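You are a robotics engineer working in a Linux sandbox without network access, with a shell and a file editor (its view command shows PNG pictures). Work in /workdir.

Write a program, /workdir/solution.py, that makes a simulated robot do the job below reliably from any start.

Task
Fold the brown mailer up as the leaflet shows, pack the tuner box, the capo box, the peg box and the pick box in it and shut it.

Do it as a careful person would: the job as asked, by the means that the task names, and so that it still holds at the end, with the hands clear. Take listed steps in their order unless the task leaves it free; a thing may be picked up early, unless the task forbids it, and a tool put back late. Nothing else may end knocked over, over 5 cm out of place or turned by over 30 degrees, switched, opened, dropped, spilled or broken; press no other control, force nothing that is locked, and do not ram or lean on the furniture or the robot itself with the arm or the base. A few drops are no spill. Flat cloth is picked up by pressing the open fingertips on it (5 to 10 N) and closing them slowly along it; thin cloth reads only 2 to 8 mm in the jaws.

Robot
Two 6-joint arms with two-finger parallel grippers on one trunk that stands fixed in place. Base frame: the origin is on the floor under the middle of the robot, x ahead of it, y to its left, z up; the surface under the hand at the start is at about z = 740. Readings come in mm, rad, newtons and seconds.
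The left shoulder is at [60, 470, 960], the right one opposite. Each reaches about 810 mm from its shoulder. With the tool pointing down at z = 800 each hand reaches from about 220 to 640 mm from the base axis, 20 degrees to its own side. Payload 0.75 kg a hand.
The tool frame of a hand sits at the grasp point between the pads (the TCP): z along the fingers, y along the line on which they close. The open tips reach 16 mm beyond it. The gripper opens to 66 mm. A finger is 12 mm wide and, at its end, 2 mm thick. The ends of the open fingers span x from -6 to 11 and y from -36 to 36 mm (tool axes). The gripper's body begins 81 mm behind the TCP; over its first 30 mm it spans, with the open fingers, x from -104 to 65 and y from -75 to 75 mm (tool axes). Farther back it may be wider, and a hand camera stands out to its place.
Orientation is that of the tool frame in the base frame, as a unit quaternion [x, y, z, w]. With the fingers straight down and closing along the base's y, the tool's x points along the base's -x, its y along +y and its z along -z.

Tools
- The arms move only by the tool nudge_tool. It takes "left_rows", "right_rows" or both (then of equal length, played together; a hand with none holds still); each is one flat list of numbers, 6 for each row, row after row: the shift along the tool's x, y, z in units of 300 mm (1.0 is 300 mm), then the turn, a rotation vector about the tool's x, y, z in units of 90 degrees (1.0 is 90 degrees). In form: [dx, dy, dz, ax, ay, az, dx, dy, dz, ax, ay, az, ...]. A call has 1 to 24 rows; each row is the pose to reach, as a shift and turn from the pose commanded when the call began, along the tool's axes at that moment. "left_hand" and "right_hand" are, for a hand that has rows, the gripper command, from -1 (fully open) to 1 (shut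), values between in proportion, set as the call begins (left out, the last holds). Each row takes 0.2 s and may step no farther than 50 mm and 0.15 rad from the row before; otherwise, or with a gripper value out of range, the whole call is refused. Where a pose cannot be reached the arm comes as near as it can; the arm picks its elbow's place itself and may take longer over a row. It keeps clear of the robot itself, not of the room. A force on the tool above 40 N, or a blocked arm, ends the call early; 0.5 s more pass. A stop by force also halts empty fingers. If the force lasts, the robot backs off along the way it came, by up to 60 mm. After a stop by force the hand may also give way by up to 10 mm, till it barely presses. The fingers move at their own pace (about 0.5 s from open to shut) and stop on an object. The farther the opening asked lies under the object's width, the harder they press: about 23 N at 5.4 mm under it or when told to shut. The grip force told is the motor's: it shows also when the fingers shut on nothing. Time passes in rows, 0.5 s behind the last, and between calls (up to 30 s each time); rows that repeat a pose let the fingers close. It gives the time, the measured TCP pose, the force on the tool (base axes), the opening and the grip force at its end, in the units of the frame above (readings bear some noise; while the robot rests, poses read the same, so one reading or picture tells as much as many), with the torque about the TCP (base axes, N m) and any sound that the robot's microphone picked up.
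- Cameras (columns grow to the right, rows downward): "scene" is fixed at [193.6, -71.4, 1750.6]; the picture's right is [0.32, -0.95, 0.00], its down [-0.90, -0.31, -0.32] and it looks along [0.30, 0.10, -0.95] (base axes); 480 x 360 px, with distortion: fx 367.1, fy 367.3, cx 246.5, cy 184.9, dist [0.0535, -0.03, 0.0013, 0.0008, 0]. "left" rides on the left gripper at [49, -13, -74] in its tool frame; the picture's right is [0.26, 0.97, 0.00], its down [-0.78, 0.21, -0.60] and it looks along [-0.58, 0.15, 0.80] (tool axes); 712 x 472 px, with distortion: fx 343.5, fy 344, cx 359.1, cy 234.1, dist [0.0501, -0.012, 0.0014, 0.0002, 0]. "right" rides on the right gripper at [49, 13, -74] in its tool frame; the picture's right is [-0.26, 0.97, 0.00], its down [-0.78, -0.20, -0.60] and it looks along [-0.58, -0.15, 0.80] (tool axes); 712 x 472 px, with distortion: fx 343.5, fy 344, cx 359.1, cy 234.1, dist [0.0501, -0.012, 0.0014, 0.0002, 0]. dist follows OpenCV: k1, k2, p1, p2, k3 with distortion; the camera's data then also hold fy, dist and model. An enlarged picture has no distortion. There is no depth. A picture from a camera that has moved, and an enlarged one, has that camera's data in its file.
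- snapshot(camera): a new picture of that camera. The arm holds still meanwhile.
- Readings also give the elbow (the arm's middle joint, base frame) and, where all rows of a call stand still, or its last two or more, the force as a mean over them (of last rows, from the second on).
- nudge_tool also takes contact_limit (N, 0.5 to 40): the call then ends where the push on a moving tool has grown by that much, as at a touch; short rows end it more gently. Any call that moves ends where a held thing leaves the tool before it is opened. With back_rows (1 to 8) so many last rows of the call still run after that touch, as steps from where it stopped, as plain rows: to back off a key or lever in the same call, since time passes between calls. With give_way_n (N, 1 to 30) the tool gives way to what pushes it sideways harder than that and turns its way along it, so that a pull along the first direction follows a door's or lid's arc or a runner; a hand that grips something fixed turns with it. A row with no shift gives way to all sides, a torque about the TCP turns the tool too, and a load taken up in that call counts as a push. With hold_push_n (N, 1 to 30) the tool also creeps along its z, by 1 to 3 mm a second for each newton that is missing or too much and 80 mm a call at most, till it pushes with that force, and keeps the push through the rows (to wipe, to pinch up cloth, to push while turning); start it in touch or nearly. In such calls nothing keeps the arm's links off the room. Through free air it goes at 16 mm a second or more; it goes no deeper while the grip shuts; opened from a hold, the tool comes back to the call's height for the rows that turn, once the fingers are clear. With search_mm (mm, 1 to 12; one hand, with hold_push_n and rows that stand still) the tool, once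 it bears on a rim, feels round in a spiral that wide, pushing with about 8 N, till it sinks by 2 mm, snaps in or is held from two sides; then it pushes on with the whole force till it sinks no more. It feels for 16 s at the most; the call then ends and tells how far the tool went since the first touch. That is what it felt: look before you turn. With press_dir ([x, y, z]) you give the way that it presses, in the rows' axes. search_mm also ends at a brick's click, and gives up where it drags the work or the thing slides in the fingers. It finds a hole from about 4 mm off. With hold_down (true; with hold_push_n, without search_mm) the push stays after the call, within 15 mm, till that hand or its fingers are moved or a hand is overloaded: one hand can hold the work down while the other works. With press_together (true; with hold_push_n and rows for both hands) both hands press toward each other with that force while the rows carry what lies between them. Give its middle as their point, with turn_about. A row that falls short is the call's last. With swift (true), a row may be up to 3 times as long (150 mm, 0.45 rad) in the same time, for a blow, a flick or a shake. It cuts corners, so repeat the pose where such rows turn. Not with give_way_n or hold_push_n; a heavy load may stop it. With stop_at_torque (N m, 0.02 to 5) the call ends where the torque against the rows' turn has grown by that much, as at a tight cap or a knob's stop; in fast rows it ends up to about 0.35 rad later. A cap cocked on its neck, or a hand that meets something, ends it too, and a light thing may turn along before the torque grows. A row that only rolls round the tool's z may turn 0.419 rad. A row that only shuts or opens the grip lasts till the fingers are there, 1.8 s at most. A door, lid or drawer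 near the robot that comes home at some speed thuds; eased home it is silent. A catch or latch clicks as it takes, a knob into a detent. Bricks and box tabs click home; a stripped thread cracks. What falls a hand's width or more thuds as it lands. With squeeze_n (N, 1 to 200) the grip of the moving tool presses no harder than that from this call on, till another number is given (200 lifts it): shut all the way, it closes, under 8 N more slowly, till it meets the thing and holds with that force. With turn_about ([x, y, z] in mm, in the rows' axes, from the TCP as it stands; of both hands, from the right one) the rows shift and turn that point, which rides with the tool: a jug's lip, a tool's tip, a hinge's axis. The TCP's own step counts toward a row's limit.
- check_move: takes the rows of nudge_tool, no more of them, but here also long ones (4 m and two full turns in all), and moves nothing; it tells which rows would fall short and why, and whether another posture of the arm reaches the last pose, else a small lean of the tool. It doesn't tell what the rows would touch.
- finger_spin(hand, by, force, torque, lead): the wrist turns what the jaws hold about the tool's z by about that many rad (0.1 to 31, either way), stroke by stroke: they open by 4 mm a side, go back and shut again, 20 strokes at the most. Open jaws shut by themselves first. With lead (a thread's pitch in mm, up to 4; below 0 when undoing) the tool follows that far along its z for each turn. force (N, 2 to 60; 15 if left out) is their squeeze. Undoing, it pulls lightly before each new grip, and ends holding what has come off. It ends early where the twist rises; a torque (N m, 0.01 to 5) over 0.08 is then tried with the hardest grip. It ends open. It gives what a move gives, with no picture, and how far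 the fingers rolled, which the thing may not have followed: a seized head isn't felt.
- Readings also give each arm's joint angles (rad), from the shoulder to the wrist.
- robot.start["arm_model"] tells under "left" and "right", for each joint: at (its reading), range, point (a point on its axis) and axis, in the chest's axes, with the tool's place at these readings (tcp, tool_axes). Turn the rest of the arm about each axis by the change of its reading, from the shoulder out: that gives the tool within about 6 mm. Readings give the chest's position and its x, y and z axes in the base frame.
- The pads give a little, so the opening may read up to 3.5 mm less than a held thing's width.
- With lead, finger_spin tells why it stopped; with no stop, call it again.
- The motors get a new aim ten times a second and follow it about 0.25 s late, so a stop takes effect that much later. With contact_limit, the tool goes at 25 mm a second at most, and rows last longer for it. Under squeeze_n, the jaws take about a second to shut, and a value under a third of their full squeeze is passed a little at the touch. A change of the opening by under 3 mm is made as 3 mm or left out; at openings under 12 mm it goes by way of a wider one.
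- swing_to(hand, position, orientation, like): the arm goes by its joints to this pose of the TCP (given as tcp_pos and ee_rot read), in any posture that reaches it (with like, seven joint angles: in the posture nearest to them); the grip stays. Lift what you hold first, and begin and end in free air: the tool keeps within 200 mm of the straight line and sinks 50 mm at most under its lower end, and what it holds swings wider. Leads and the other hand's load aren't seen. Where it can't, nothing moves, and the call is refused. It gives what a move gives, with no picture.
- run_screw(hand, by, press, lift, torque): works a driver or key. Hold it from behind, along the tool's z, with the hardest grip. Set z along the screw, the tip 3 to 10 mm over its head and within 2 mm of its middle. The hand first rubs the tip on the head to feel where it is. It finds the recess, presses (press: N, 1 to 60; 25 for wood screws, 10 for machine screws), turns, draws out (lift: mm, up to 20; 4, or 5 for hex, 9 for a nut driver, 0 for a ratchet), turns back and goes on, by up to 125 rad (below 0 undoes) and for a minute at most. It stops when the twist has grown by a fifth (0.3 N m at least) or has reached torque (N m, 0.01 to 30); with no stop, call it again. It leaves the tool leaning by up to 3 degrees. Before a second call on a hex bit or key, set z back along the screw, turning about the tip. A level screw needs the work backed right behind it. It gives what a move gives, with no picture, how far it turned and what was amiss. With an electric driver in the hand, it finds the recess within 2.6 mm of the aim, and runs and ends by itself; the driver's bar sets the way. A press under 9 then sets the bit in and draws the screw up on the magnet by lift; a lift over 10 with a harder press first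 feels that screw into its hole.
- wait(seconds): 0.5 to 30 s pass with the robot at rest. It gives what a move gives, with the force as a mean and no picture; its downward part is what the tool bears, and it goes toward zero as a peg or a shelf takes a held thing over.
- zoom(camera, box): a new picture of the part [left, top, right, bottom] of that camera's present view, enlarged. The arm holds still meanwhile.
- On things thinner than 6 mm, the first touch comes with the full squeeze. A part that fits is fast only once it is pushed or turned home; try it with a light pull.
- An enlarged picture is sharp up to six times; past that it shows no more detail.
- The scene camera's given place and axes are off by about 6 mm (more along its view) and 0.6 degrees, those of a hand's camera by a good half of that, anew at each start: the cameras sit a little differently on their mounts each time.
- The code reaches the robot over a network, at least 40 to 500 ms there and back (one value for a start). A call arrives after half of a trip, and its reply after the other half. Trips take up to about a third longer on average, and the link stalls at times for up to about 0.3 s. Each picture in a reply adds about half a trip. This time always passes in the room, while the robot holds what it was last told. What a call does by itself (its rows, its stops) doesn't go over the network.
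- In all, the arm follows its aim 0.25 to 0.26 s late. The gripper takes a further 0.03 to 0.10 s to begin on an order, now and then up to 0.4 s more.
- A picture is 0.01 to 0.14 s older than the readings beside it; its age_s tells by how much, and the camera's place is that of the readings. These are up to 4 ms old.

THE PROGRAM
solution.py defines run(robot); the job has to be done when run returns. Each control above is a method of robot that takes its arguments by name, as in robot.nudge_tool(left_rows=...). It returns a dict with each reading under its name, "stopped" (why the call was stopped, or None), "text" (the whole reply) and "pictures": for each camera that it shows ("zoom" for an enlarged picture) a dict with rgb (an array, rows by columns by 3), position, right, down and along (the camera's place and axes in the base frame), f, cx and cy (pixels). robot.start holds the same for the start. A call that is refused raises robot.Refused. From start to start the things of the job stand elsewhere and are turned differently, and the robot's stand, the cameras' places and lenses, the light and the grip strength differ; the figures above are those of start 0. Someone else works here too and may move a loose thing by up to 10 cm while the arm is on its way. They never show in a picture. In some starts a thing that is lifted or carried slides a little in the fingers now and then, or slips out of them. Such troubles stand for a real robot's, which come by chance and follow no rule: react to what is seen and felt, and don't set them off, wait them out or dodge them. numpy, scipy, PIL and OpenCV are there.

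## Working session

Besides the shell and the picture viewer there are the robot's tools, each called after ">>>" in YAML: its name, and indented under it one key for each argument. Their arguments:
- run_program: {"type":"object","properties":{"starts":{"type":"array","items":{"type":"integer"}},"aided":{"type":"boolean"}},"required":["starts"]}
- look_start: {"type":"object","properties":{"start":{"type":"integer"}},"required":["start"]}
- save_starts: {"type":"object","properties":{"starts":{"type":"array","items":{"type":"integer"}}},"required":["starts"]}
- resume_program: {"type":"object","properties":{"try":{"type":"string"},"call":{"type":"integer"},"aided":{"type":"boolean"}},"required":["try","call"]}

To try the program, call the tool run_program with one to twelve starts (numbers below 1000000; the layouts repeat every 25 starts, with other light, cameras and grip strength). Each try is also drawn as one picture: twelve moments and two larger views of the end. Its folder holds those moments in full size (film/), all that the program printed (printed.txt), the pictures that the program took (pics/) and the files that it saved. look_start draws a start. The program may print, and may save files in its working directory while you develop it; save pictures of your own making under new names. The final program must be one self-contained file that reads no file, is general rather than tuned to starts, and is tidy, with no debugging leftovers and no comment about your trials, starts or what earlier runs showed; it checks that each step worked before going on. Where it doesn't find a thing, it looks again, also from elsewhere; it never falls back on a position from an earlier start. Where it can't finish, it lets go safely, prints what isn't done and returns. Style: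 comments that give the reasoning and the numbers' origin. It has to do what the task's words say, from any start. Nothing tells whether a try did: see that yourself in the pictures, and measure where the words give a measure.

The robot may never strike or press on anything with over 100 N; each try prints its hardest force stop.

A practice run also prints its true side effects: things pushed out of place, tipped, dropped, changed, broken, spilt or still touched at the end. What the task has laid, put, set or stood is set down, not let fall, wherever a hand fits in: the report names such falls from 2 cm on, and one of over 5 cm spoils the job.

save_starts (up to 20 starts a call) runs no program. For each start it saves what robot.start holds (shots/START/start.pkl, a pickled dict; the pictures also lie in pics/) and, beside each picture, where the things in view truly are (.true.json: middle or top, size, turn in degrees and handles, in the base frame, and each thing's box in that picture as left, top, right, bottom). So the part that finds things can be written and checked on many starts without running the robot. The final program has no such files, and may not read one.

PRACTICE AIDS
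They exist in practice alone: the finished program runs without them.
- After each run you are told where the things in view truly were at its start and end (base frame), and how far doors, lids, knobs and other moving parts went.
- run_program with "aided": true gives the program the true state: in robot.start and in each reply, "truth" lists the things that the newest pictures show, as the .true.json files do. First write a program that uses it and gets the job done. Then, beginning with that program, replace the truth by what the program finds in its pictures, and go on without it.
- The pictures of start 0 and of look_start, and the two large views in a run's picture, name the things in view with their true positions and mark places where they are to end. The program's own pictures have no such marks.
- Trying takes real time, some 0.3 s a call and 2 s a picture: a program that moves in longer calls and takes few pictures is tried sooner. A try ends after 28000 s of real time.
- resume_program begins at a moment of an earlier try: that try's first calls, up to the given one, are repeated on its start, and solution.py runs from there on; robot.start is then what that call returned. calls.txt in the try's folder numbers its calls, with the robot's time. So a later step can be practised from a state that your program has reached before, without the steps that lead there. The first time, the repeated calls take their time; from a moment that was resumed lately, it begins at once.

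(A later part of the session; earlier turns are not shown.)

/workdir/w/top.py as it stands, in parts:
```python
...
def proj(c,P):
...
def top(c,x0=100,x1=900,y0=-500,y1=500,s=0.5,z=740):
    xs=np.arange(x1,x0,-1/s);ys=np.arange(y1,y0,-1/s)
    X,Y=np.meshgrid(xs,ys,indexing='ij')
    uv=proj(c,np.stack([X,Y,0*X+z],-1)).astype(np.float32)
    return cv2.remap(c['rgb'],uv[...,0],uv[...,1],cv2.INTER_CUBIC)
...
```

View /workdir/w/a.png

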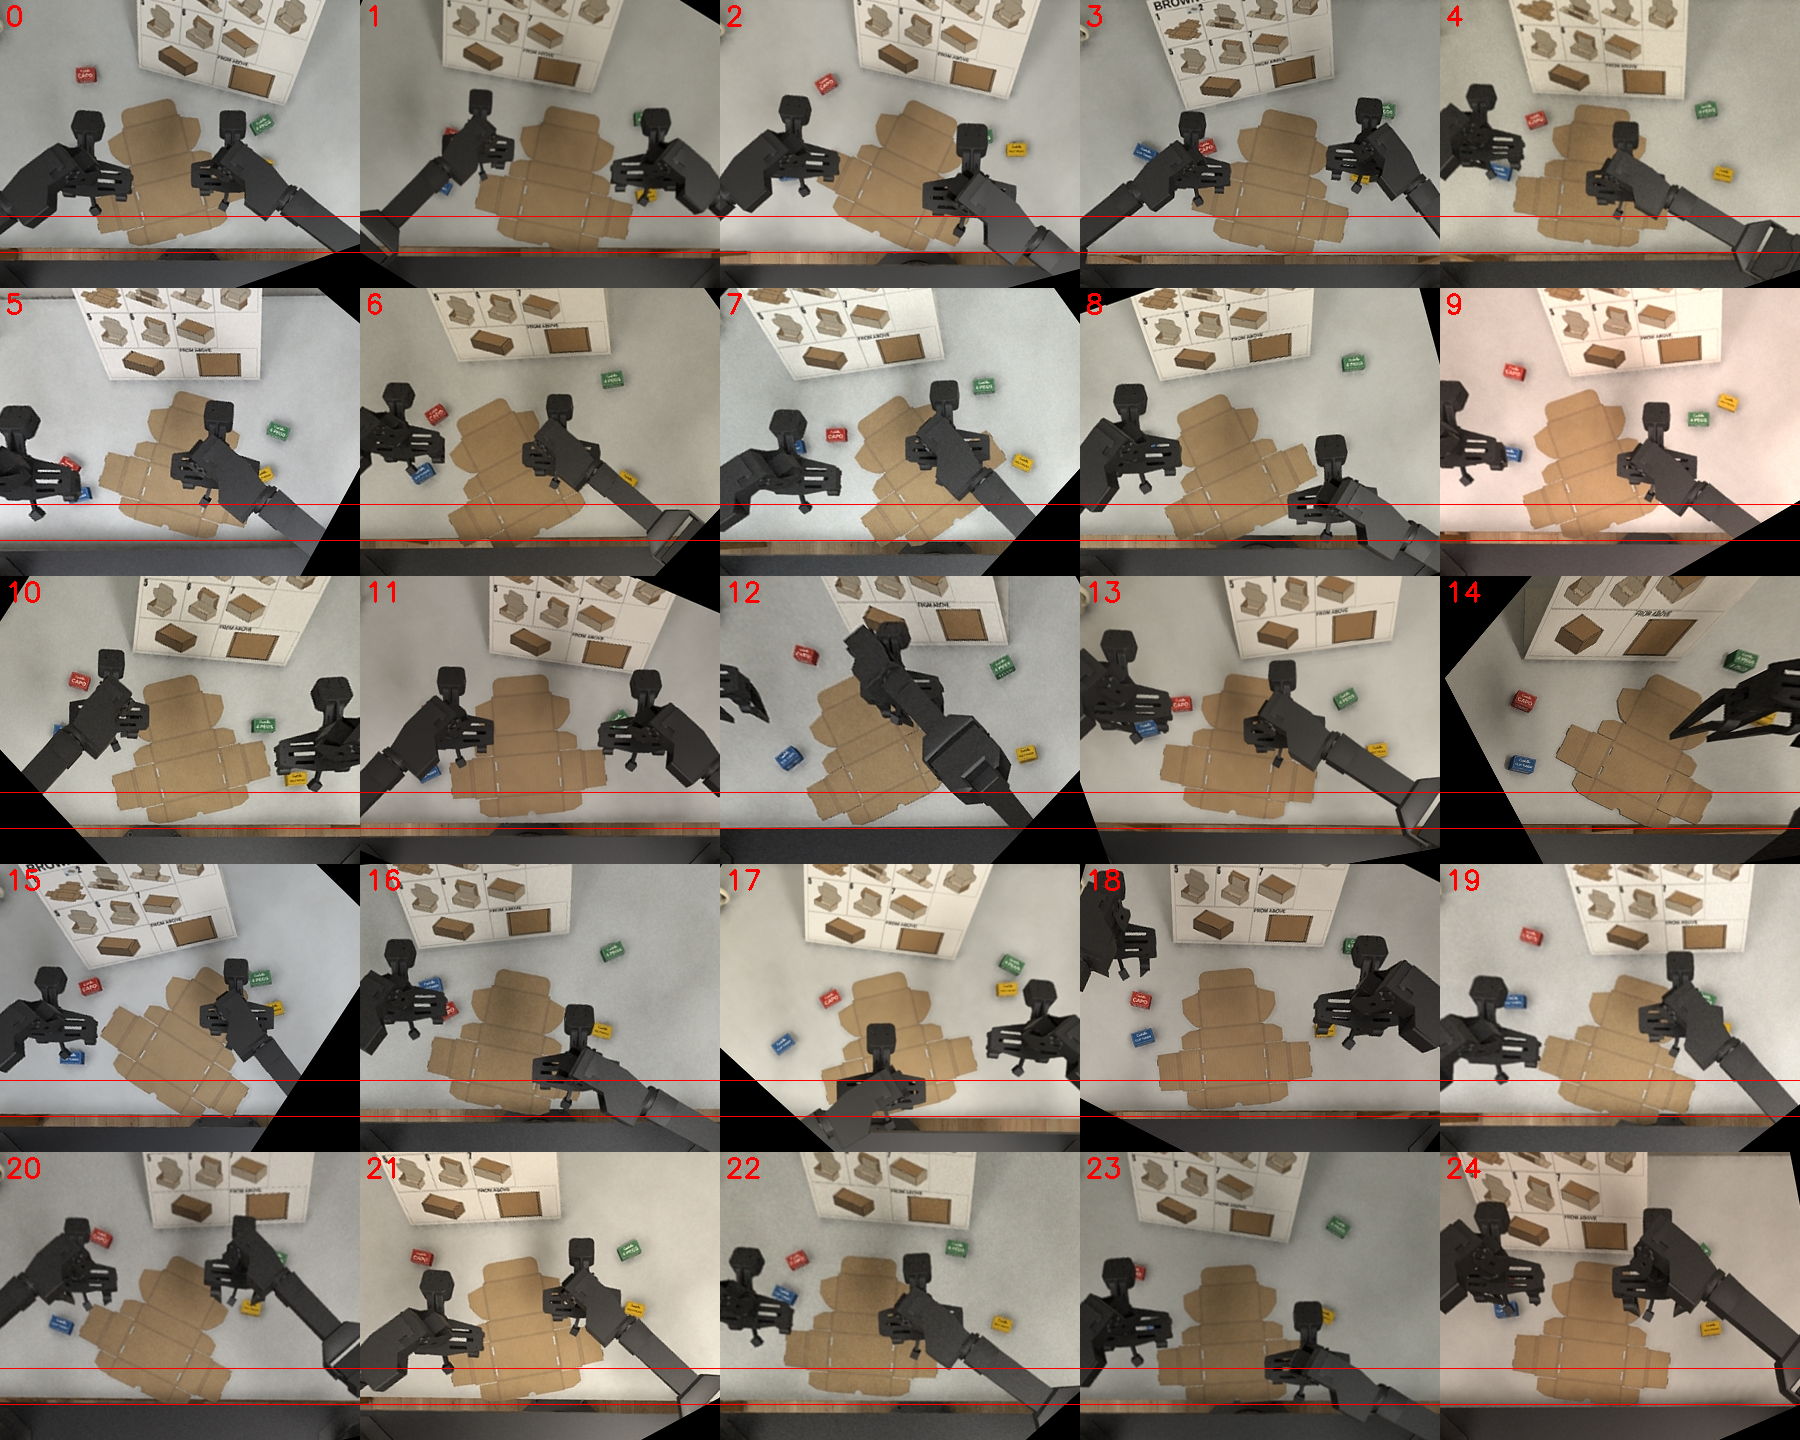

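```bash
cd /workdir
cat > w/base.py <<'E'
import numpy as np, json, pickle, os, sys
from scipy.spatial.transform import Rotation as Rot
def rv(v): return Rot.from_rotvec(v).as_matrix()
def lg(R): return Rot.from_matrix(R).as_rotvec()
def unit(v): v=np.asarray(v,float); return v/np.linalg.norm(v)
def frame(z,y):
    z=unit(z); y=np.asarray(y,float); y=unit(y-z*(y@z)); return np.column_stack([np.cross(y,z),y,z])
class Bot:
    def __init__(s,robot):
        s.r=robot; s.last=robot.start; s.log=[]
    def pose(s,h):
        return np.array(s.last[h+'_tcp_pos']),Rot.from_quat(s.last[h+'_ee_rot']).as_matrix()
    def rows(s,h,way,step=25,astep=0.1):
        p0,R0=s.pose(h); p,R=p0,R0; out=[]
        for q,Q in way:
            q=np.asarray(q,float); Q=R if Q is None else Q
            w=lg(R.T@Q); n=max(1,int(np.ceil(max(np.linalg.norm(q-p)/step,np.linalg.norm(w)/astep))))
            for i in range(1,n+1):
                out.append(list(R0.T@(p+(q-p)*i/n-p0)/300)+list(lg(R0.T@R@rv(w*i/n))/(np.pi/2)))
            p,R=q,Q
        return out
    def go(s,step=25,astep=0.12,**kw):
        a={}; rr={}
        for k,v in kw.items():
            if k in('left','right'): rr[k]=s.rows(k,v,step,astep)
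            else: a[k]=v
        n=max(len(v) for v in rr.values())
        for h in rr: rr[h]+= [rr[h][-1]]*(n-len(rr[h]))
        for i in range(0,n,24):
            for h in rr:
                ch=rr[h][i:i+24]
                if i:
                    b=rr[h][i-1]; Rb=rv(np.array(b[3:])*np.pi/2)
                    ch=[list(Rb.T@(np.array(c[:3])-b[:3]))+list(lg(Rb.T@rv(np.array(c[3:])*np.pi/2))/(np.pi/2)) for c in ch]
                a[h+'_rows']=[float(x) for r in ch for x in r]
            s.last=s.r.nudge_tool(**a)
            if s.last['stopped']: print('STOP',s.last['stopped']); break
        return s.last
    def show(s,h,tag=''):
        L=s.last
        print(tag,h,'t',L['t'],'p',L[h+'_tcp_pos'],'z',np.round(s.pose(h)[1][:,2],3),'F',L[h+'_wrist_force'],'w',L[h+'_width'],L[h+'_grip_force'])
E
cat > solution.py <<'E'
import sys,os
print(os.getcwd(), os.path.exists('/workdir/w/base.py'))
sys.path.insert(0,'/workdir/w')
from base import *
def run(robot):
    b=Bot(robot)
    D=frame([0,0,-1],[0,1,0])
    r=b.go(right=[([330,-380,1000],D)]); print(r['pictures'].keys())
    H=frame([0,-1,0],[1,0,0])
    for H in (frame([0,-1,0],[1,0,0]),frame([0,-1,0],[0,0,-1])):
        b.go(left=[([330,-60,1050],H)]); b.show('left')
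        b.go(left=[([330,-60,1050],H)]); b.show('left')
        print(b.last['text'])
        for g in (-1,1):
            b.go(left=[(b.pose('left')[0],None)]*3,left_hand=g); b.show('left')
            robot.zoom(camera='scene',box=[160,170,300,275])
            robot.snapshot(camera='left')
E
```

```text
(no output)
```

>>> run_program:
  starts: [0]
  aided: true

```text
start 0: the program ran to its end; ended at 18 s after 17 calls; force stops 0; side effects: none; picture: runs/004_start0/film.png
truly, at the start (base frame, mm): brown mailer middle [350.0, 24.0, 741.0], turned -76.0 degrees; tuner box middle [464.0, 289.0, 750.0], turned -63.0 degrees; brown mailer inside top [354.0, 25.0, 743.0], turned -76.0 degrees; capo box middle [688.0, 256.0, 749.0], turned -87.0 degrees; peg box middle [553.0, -230.0, 750.0], turned -60.0 degrees; pick box middle [440.0, -233.0, 749.0], turned -106.0 degrees; brown mailer right front ear middle [298.0, -107.0, 741.0], turned to -0.0 degrees (shut 90.0, open 0.0); brown mailer right wall top middle [388.0, -125.0, 741.0], turned to 0.0 degrees (shut 90.0, open 0.0); brown mailer right outer wall middle [380.0, -94.0, 741.0], turned to -0.0 degrees (shut 90.0, open 0.0); brown mailer right inner wall middle [396.0, -155.0, 741.0], turned to 0.0 degrees (shut 90.0, open 0.0); brown mailer left outer wall middle [320.0, 142.0, 741.0], turned to -0.0 degrees (shut 90.0, open 0.0); brown mailer left wall top middle [312.0, 173.0, 741.0], turned to 0.0 degrees (shut 90.0, open 0.0); brown mailer right back ear middle [458.0, -66.0, 741.0], turned to 0.0 degrees (shut 90.0, open 0.0); brown mailer left inner wall middle [304.0, 203.0, 741.0], turned to 0.0 degrees (shut 90.0, open 0.0); brown mailer front wall middle [269.0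, 3.0, 741.0], turned to 0.0 degrees (shut 90.0, open 0.0); brown mailer left back ear middle [402.0, 155.0, 741.0], turned to 0.0 degrees (shut 90.0, open 0.0)
truly, at the end (base frame, mm): brown mailer middle [350.0, 24.0, 741.0], turned -76.0 degrees; tuner box middle [464.0, 289.0, 750.0], turned -63.0 degrees; brown mailer inside top [354.0, 25.0, 743.0], turned -76.0 degrees; capo box middle [688.0, 256.0, 749.0], turned -87.0 degrees; peg box middle [553.0, -230.0, 750.0], turned -60.0 degrees; pick box middle [440.0, -233.0, 749.0], turned -106.0 degrees; brown mailer right outer wall middle [380.0, -94.0, 741.0], turned to -0.0 degrees (shut 90.0, open 0.0); brown mailer right front ear middle [298.0, -107.0, 741.0], turned to -0.0 degrees (shut 90.0, open 0.0); brown mailer right wall top middle [388.0, -125.0, 741.0], turned to 0.0 degrees (shut 90.0, open 0.0); brown mailer front wall middle [269.0, 3.0, 741.0], turned to 0.0 degrees (shut 90.0, open 0.0); brown mailer right inner wall middle [396.0, -155.0, 741.0], turned to 0.0 degrees (shut 90.0, open 0.0); brown mailer right back ear middle [458.0, -66.0, 741.0], turned to 0.0 degrees (shut 90.0, open 0.0); brown mailer back wall middle [432.0, 45.0, 741.0], turned to -0.0 degrees (shut 90.0, open 0.0); brown mailer left front ear middle [242.0, 114.0, 741.0], turned to -0.0 degrees (shut 90.0, open 0.0); brown mailer right lid wing middle [538.0, -34.0, 741.0], turned to 0.0 degrees (shut 90.0, open 0.0); brown mailer left outer wall middle [320.0, 142.0, 741.0], turned to -0.0 degrees (shut 90.0, open 0.0)
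truly, parts that move: brown mailer right front ear turns from 90 (shut) to 0 (open) degrees: -0 at the start, -0 to -0 on the way, -0 at the end; brown mailer right wall top turns from 90 (shut) to 0 (open) degrees: 0 at the start, 0 to 0 on the way, 0 at the end; brown mailer right outer wall turns from 90 (shut) to 0 (open) degrees: -0 at the start, -0 to -0 on the way, -0 at the end; brown mailer right inner wall turns from 90 (shut) to 0 (open) degrees: 0 at the start, 0 to 0 on the way, 0 at the end; brown mailer left outer wall turns from 90 (shut) to 0 (open) degrees: -0 at the start, -0 to -0 on the way, -0 at the end; brown mailer left wall top turns from 90 (shut) to 0 (open) degrees: 0 at the start, 0 to 0 on the way, 0 at the end; brown mailer right back ear turns from 90 (shut) to 0 (open) degrees: 0 at the start, 0 to 0 on the way, 0 at the end; brown mailer left inner wall turns from 90 (shut) to 0 (open) degrees: 0 at the start, 0 to 0 on the way, 0 at the end
/workdir/runs/004_start0 True
dict_keys([])
 left t 7.0 p [327.2, -57.7, 1049.7] z [ 0.004 -1.    -0.01 ] F [-5.6, 5.8, 0.9] w 66.0 0.1
 left t 7.8 p [329.9, -60.8, 1049.0] z [-0.001 -1.    -0.001] F [-4.9, 6.1, 0.6] w 66.0 0.0
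t: 7.8
left_tcp_pos: [329.9, -60.8, 1049.0]
left_ee_rot: [0.501, 0.499, -0.499, 0.5]
left_wrist_force: [-4.9, 6.1, 0.6]
left_ft_torque: [0.18, -0.04, 0.15]
left_width: 66.0
left_grip_force: 0.0
left_joint angles: [0.887, 0.412, 0.0, 1.728, 2.152, 0.86, -2.365]
left_elbow: [169.9, 335.2, 1211.0]
right_tcp_pos: [330.0, -377.5, 997.8]
right_ee_rot: [0.001, 1.0, 0.004, -0.003]
right_wrist_force: [6.3, 2.8, 1.2]
right_ft_torque: [-0.11, 0.11, 0.02]
right_width: 66.0
right_grip_force: 0.0
right_joint angles: [0.325, -0.216, 0.0, 2.016, 0.009, 1.346, 0.323]
right_elbow: [53.9, -471.8, 1265.9]
left joints allow a turn about the tool's z of: [0.698, -5.411]
chest position: [0.1, -0.1, 959.8]
chest axes: [[1.0, 0.0, 0.0], [0.0, 1.0, 0.0], [0.0, 0.0, 1.0]]
 left t 8.9 p [330.1, -61.0, 1049.4] z [-0.001 -1.     0.001] F [-4.8, 5.3, 1.5] w 66.0 0.1
 left t 10.7 p [330.0, -61.1, 1050.3] z [-0.004 -1.     0.004] F [-4.1, 3.6, 1.8] w 0.0 18.0
 left t 14.2 p [331.4, -61.4, 1049.6] z [-0.003 -1.     0.003] F [-3.5, 3.4, -0.3] w 0.0 18.2
 left t 15.0 p [332.4, -61.4, 1049.6] z [ 0.004 -1.     0.003] F [3.5, -2.9, 1.4] w 0.0 18.3
t: 15.0
left_tcp_pos: [332.4, -61.4, 1049.6]
left_ee_rot: [0.002, -0.706, 0.708, -0.001]
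left_wrist_force: [3.5, -2.9, 1.4]
left_ft_torque: [-0.02, -0.04, -0.15]
left_width: 0.0
left_grip_force: 18.3
left_joint angles: [0.885, 0.415, 0.0, 1.723, 2.155, 0.86, -0.789]
left_elbow: [170.9, 334.0, 1210.1]
right_tcp_pos: [329.5, -377.7, 997.9]
right_ee_rot: [0.001, 1.0, 0.004, -0.003]
right_wrist_force: [3.9, 1.7, 0.9]
right_ft_torque: [-0.04, 0.03, 0.0]
right_width: 66.0
right_grip_force: 0.0
right_joint angles: [0.325, -0.218, 0.0, 2.018, 0.009, 1.344, 0.323]
right_elbow: [53.9, -471.8, 1265.9]
left joints allow a turn about the tool's z of: [2.269, -3.84]
chest position: [0.1, -0.1, 959.8]
chest axes: [[1.0, 0.0, 0.0], [0.0, 1.0, 0.0], [0.0, 0.0, 1.0]]
 left t 16.6 p [332.3, -61.2, 1048.7] z [ 0.003 -1.    -0.001] F [1.6, -2.4, -1.1] w 65.5 0.0
 left t 18.3 p [332.6, -61.1, 1049.1] z [ 0.006 -1.    -0.   ] F [1.5, -2.5, -0.7] w 0.0 18.1
```

```bash
cd /workdir; cat > w/mo.py <<'E'
#!/usr/bin/env python3
# usage: mo.py cols scale files...  -> w/a.png
import cv2,numpy as np,sys,os
cols=int(sys.argv[1]);sc=float(sys.argv[2]);fs=sys.argv[3:]
ims=[cv2.imread(f) for f in fs]
H=max(i.shape[0] for i in ims)
ims=[cv2.resize(i,None,fx=sc*H/i.shape[0],fy=sc*H/i.shape[0],interpolation=cv2.INTER_AREA if sc*H/i.shape[0]<1 else cv2.INTER_CUBIC) for i in ims]
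W=max(i.shape[1] for i in ims);H=max(i.shape[0] for i in ims)
o=[]
for i,f in zip(ims,fs):
    z=np.zeros((H,W,3),np.uint8); z[:i.shape[0],:i.shape[1]]=i
    cv2.putText(z,os.path.basename(f)[:-4],(3,14),0,0.5,(0,0,255),1); o.append(z)
while len(o)%cols: o.append(np.zeros((H,W,3),np.uint8))
cv2.imwrite('/workdir/w/a.png',np.vstack([np.hstack(o[r:r+cols]) for r in range(0,len(o),cols)]))
E
chmod +x w/mo.py; w/mo.py 4 0.8 runs/004_start0/pics/0[01][1-9]_*.png runs/004_start0/pics/010*.png; ls runs/004_start0/pics
```

```text
000_left.json
000_left.png
000_right.json
000_right.png
000_scene.json
000_scene.png
006_zoom.json
006_zoom.png
007_left.json
007_left.png
009_zoom.json
009_zoom.png
010_left.json
010_left.png
015_zoom.json
015_zoom.png
016_left.json
016_left.png
018_zoom.json
018_zoom.png
019_left.json
019_left.png
```

View /workdir/w/a.png

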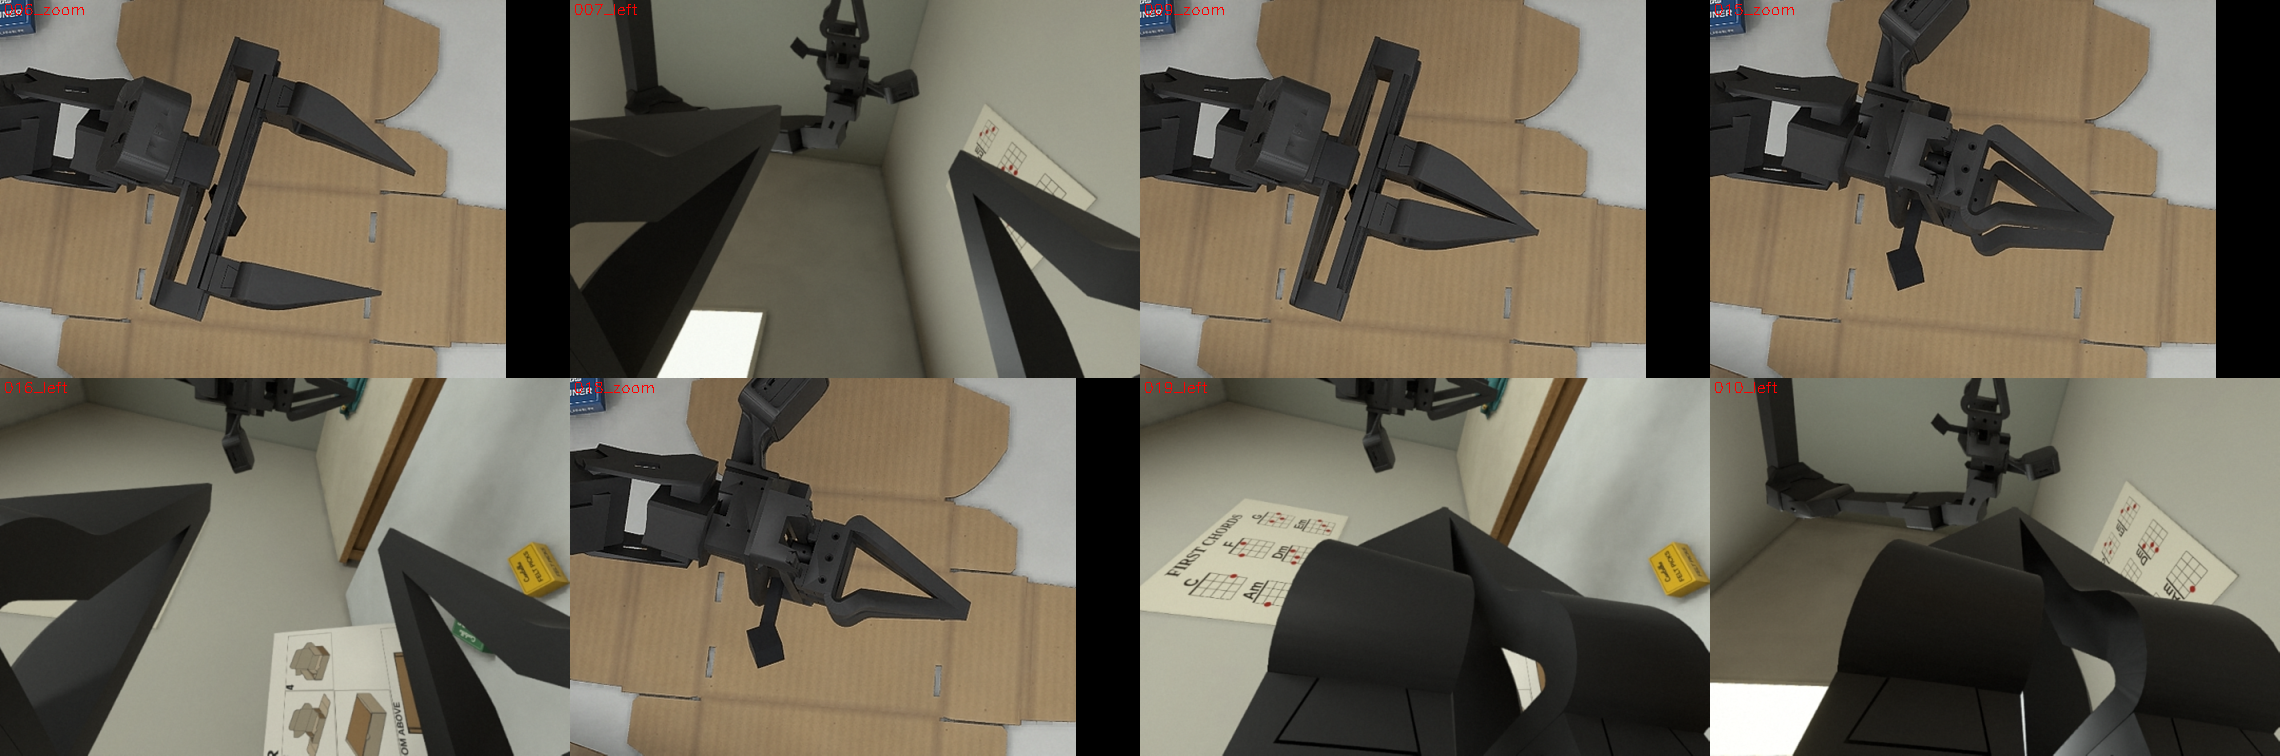

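```bash
cd /workdir; cat > w/t1.py <<'E'
import sys; sys.path.insert(0,'w')
from top import *
def load(f):
    c=json.load(open(f+'.json')); c['rgb']=cv2.imread(f+'.png')[:,:,::-1].copy(); return c
o=[]
for n,p in (('006',[330.1,-61,1049.4]),('009',[330,-61.1,1050.3]),('018',[332.6,-61.1,1049.1])):
    c=load('runs/004_start0/pics/'+n+'_zoom')
    im=top(c,p[0]-110,p[0]+110,p[1]-30,p[1]+170,s=3,z=p[2])
    im=np.clip(im.astype(float)*1.8,0,255).astype(np.uint8)
    for k in range(-100,101,20): cv2.line(im,(0,(110-k)*3),(600,(110-k)*3),(255,0,0) if k==0 else (0,160,0),1)
    for k in range(-20,161,20): cv2.line(im,((170-k)*3,0),((170-k)*3,660),(255,0,0) if k==0 else (0,160,0),1)
    o.append(im)
cv2.imwrite('w/a.png',np.hstack(o)[:,:,::-1])
E
python3 w/t1.py
```

```text
(no output)
```

View /workdir/w/a.png

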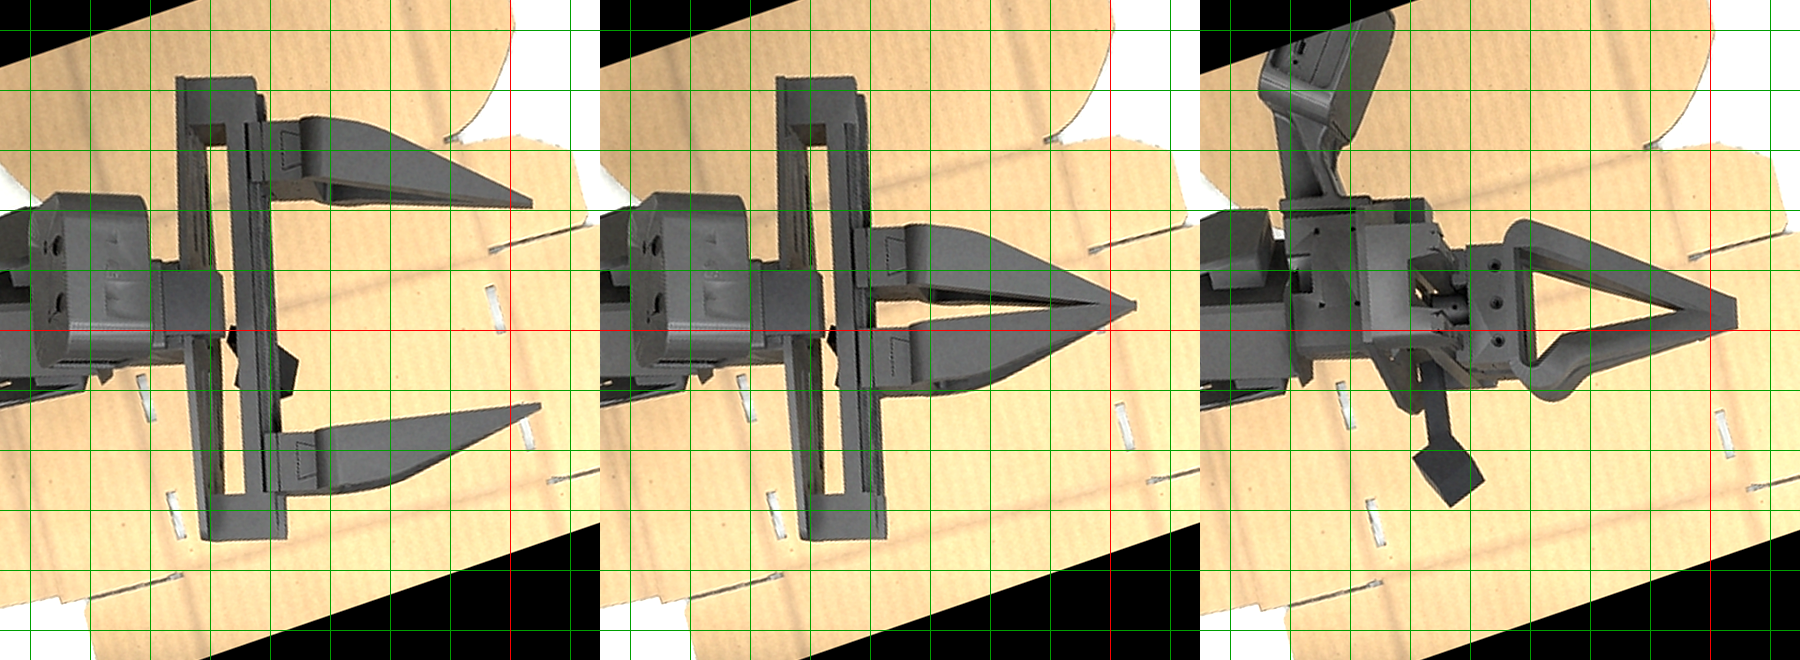

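```bash
cd /workdir
cat > solution.py <<'E'
import sys,os
sys.path.insert(0,'/workdir/w')
from base import *
a=np.radians(14.3); U=np.array([np.cos(a),np.sin(a),0]);V=np.array([-np.sin(a),np.cos(a),0]);Z=np.array([0,0,1.])
def M(u,v,z): return np.array([350,24,740])+u*U+v*V+z*Z
def ang(r):
    return {t['name'][13:]:t['now'] for t in r['truth'] if 'now' in t and abs(t['now'])>0.4},[(t['centre'],t['yaw'],t['tilt']) for t in r['truth'] if t['name']=='brown mailer']
def run(robot):
    b=Bot(robot)
    D=frame([0,0,-1],V)
    th=np.radians(35)
    zz=-V*np.cos(th)-Z*np.sin(th)
    H=frame(zz,Z)
    def tcp(p): return p-H@np.array([2,-34,16])
    print(H)
    b.go(left=[([300,330,900],H)],right=[(M(0,-30,60),D)],right_hand=1); b.show('left'); b.show('right')
    print(b.last['text'])
    b.go(right=[(M(0,-30,5),D)],contact_limit=4,step=5); b.show('right')
    for i in range(3):
        b.go(right=[(b.pose('right')[0]-[0,0,3],None)]); b.show('right')
    b.go(left=[(tcp(M(0,235,30)),H)]); b.show('left')
    b.go(left=[(tcp(M(0,235,-20)),H)],contact_limit=4,step=5); b.show('left')
    robot.snapshot(camera='left'); robot.zoom(camera='scene',box=[100,170,260,290])
    for i in range(6):
        b.go(left=[(b.pose('left')[0]-V*8,None)],step=4); b.show('left'); print(ang(b.last))
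    r=robot.snapshot(camera='left'); print(ang(r)); robot.zoom(camera='scene',box=[100,170,260,290])
E
```

```text
(no output)
```

>>> run_program:
  starts: [0]
  aided: true

```text
start 0: the program ran to its end; ended at 20 s after 19 calls; force stops 0; side effects: none; picture: runs/005_start0/film.png
truly, at the start (base frame, mm): brown mailer middle [350.0, 24.0, 741.0], turned -76.0 degrees; tuner box middle [464.0, 289.0, 750.0], turned -63.0 degrees; brown mailer inside top [354.0, 25.0, 743.0], turned -76.0 degrees; capo box middle [688.0, 256.0, 749.0], turned -87.0 degrees; peg box middle [553.0, -230.0, 750.0], turned -60.0 degrees; pick box middle [440.0, -233.0, 749.0], turned -106.0 degrees; brown mailer right front ear middle [298.0, -107.0, 741.0], turned to -0.0 degrees (shut 90.0, open 0.0); brown mailer right wall top middle [388.0, -125.0, 741.0], turned to 0.0 degrees (shut 90.0, open 0.0); brown mailer right outer wall middle [380.0, -94.0, 741.0], turned to -0.0 degrees (shut 90.0, open 0.0); brown mailer right inner wall middle [396.0, -155.0, 741.0], turned to 0.0 degrees (shut 90.0, open 0.0); brown mailer left outer wall middle [320.0, 142.0, 741.0], turned to -0.0 degrees (shut 90.0, open 0.0); brown mailer left wall top middle [312.0, 173.0, 741.0], turned to 0.0 degrees (shut 90.0, open 0.0); brown mailer right back ear middle [458.0, -66.0, 741.0], turned to 0.0 degrees (shut 90.0, open 0.0); brown mailer left inner wall middle [304.0, 203.0, 741.0], turned to 0.0 degrees (shut 90.0, open 0.0); brown mailer front wall middle [269.0, 3.0, 741.0], turned to 0.0 degrees (shut 90.0, open 0.0); brown mailer left back ear middle [402.0, 155.0, 741.0], turned to 0.0 degrees (shut 90.0, open 0.0)
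truly, at the end (base frame, mm): brown mailer middle [350.0, 24.0, 741.0], turned -76.0 degrees; tuner box middle [464.0, 289.0, 750.0], turned -63.0 degrees; brown mailer inside top [354.0, 25.0, 743.0], turned -76.0 degrees; capo box middle [688.0, 256.0, 749.0], turned -87.0 degrees; peg box middle [553.0, -230.0, 750.0], turned -60.0 degrees; pick box middle [440.0, -233.0, 749.0], turned -106.0 degrees; brown mailer right outer wall middle [380.0, -94.0, 741.0], turned to -0.0 degrees (shut 90.0, open 0.0); brown mailer back wall middle [432.0, 45.0, 741.0], turned to -0.0 degrees (shut 90.0, open 0.0); brown mailer front wall middle [269.0, 3.0, 741.0], turned to 0.0 degrees (shut 90.0, open 0.0); brown mailer right back ear middle [458.0, -66.0, 741.0], turned to 0.0 degrees (shut 90.0, open 0.0); brown mailer right front ear middle [298.0, -107.0, 741.0], turned to -0.0 degrees (shut 90.0, open 0.0); brown mailer right wall top middle [388.0, -125.0, 741.0], turned to 0.0 degrees (shut 90.0, open 0.0); brown mailer right inner wall middle [396.0, -155.0, 741.0], turned to 0.0 degrees (shut 90.0, open 0.0); brown mailer left outer wall middle [320.0, 142.0, 741.0], turned to -0.0 degrees (shut 90.0, open 0.0); brown mailer lid middle [511.0, 65.0, 741.0], turned to -0.0 degrees (shut 90.0, open 0.0); brown mailer left back ear middle [402.0, 155.0, 741.0], turned to 0.0 degrees (shut 90.0, open 0.0)
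truly, parts that move: brown mailer right front ear turns from 90 (shut) to 0 (open) degrees: -0 at the start, -0 to -0 on the way, -0 at the end; brown mailer right wall top turns from 90 (shut) to 0 (open) degrees: 0 at the start, 0 to 0 on the way, 0 at the end; brown mailer right outer wall turns from 90 (shut) to 0 (open) degrees: -0 at the start, -0 to -0 on the way, -0 at the end; brown mailer right inner wall turns from 90 (shut) to 0 (open) degrees: 0 at the start, 0 to 0 on the way, 0 at the end; brown mailer left outer wall turns from 90 (shut) to 0 (open) degrees: -0 at the start, -0 to -0 on the way, -0 at the end; brown mailer left wall top turns from 90 (shut) to 0 (open) degrees: 0 at the start, 0 to 0 on the way, 0 at the end; brown mailer right back ear turns from 90 (shut) to 0 (open) degrees: 0 at the start, 0 to 0 on the way, 0 at the end; brown mailer left inner wall turns from 90 (shut) to 0 (open) degrees: 0 at the start, 0 to 0 on the way, 0 at the end
tcp_pos: [305.5, 285.4, 932.4]
left_ee_rot: [0.794, 0.437, 0.046, 0.42]
left_wrist_force: [-0.1, -1.3, 3.2]
left_ft_torque: [0.08, 0.03, 0.25]
left_width: 66.0
left_grip_force: 0.1
left_joint angles: [0.361, -0.377, 0.0, 2.677, 1.438, 0.449, -3.016]
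left_elbow: [9.1, 488.9, 1260.9]
left hand out of reach, approached as far as the arm can: row 1 (row 1: joint 6 at its end (1 is at the shoulder); short by 9.0 mm and 0.105 rad)
right_tcp_pos: [358.2, -6.2, 800.8]
right_ee_rot: [-0.125, 0.992, -0.002, 0.0]
right_wrist_force: [-6.4, -10.7, 1.6]
right_ft_torque: [0.14, -0.16, 0.05]
right_width: 0.0
right_grip_force: 17.7
right_joint angles: [1.0, 0.887, 0.0, 1.033, -0.002, 1.223, 0.749]
right_elbow: [206.0, -243.0, 1103.0]
left joints allow a turn about the tool's z of: [0.0, -6.109]
right joints allow a turn about the tool's z of: [2.269, -3.665]
chest position: [0.1, -0.1, 959.8]
chest axes: [[1.0, 0.0, 0.0], [0.0, 1.0, 0.0], [0.0, 0.0, 1.0]]
STOP stopped in row 10 (right hand): the force on the tool changed by as much as was asked; the commanded pose now lies on the row's line, as far along as the tool got
 right t 7.9 p [358.4, -5.3, 765.2] z [-0.003 -0.006 -1.   ] F [2.4, 3.3, -2.0] w 0.0 18.1
 right t 8.7 p [358.6, -4.9, 765.2] z [-0.003 -0.004 -1.   ] F [2.8, 3.5, -0.8] w 0.0 18.2
 right t 9.4 p [359.2, -4.0, 765.0] z [ 0.  0. -1.] F [1.6, 2.2, 1.0] w 0.0 17.5
 right t 10.2 p [360.0, -3.0, 765.1] z [ 0.003  0.006 -1.   ] F [1.9, 3.6, 1.4] w 0.0 17.9
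 left t 11.1 p [305.3, 283.6, 931.3] z [ 0.434 -0.635 -0.639] F [-1.1, -0.1, 3.4] w 66.0 0.0
 left t 12.6 p [304.9, 283.2, 930.6] z [ 0.432 -0.636 -0.64 ] F [-1.1, -1.9, 3.4] w 66.0 0.0
 left t 13.9 p [302.9, 277.6, 926.5] z [ 0.423 -0.634 -0.647] F [-4.6, 3.8, 3.0] w 66.0 0.1
({}, [([350.0, 24.0, 741.0], -76.0, 0)])
 left t 15.1 p [305.2, 269.9, 926.4] z [ 0.42  -0.634 -0.649] F [-3.9, 3.7, 2.7] w 66.0 0.1
({}, [([350.0, 24.0, 741.0], -76.0, 0)])
 left t 16.2 p [306.7, 262.4, 926.9] z [ 0.423 -0.633 -0.649] F [-4.9, 3.6, 2.6] w 66.0 0.0
({}, [([350.0, 24.0, 741.0], -76.0, 0)])
 left t 17.4 p [308.4, 254.3, 927.3] z [ 0.423 -0.633 -0.649] F [-3.6, 3.5, 3.0] w 66.0 0.2
({}, [([350.0, 24.0, 741.0], -76.0, 0)])
 left t 18.8 p [310.7, 246.9, 927.5] z [ 0.422 -0.63  -0.652] F [-4.7, 3.6, 0.6] w 66.0 0.1
({}, [([350.0, 24.0, 741.0], -76.0, 0)])
 left t 19.9 p [311.9, 240.0, 927.7] z [ 0.42  -0.63  -0.653] F [-4.0, 3.7, 2.5] w 66.0 0.1
({}, [([350.0, 24.0, 741.0], -76.0, 0)])
({}, [([350.0, 24.0, 741.0], -76.0, 0)])
```

```bash
cd /workdir; cat > w/t1.py <<'E'
import sys; sys.path.insert(0,'w')
from top import *
def load(f):
    c=json.load(open(f+'.json')); c['rgb']=cv2.imread(f+'.png')[:,:,::-1].copy(); return c
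a=np.radians(14.3); U=np.array([np.cos(a),np.sin(a),0]);V=np.array([-np.sin(a),np.cos(a),0])
s=4
us=np.arange(290,-130,-1/s); vs=np.arange(230,-20,-1/s)
UU,VV=np.meshgrid(us,vs,indexing='ij')
P=np.array([350,24,743])+UU[...,None]*U+VV[...,None]*V
out=np.zeros(P.shape,np.uint8)
for n in ('008','009','011'):
    c=load('runs/003_start0/pics/'+n+'_zoom'); uv=proj(c,P).astype(np.float32)
    im=cv2.remap(c['rgb'],uv[...,0],uv[...,1],cv2.INTER_CUBIC)
    m=(uv[...,0]>1)&(uv[...,0]<478)&(uv[...,1]>1)&(uv[...,1]<356); out[m]=im[m]
out=np.clip(out*1.4,0,255).astype(np.uint8)
for k in range(-120,291,20):
    cv2.line(out,(0,(290-k)*s),(15,(290-k)*s),(0,0,255),1);cv2.putText(out,str(k),(18,(290-k)*s+4),0,0.4,(0,0,255))
    for j in range(-20,231,20): cv2.circle(out,((230-j)*s,(290-k)*s),1,(0,0,255),-1)
for j in range(-20,231,20): cv2.putText(out,str(j),((230-j)*s-10,20),0,0.4,(0,0,255))
cv2.imwrite('w/a.png',out[:,:,::-1])
E
python3 w/t1.py
```

```text
(no output)
```

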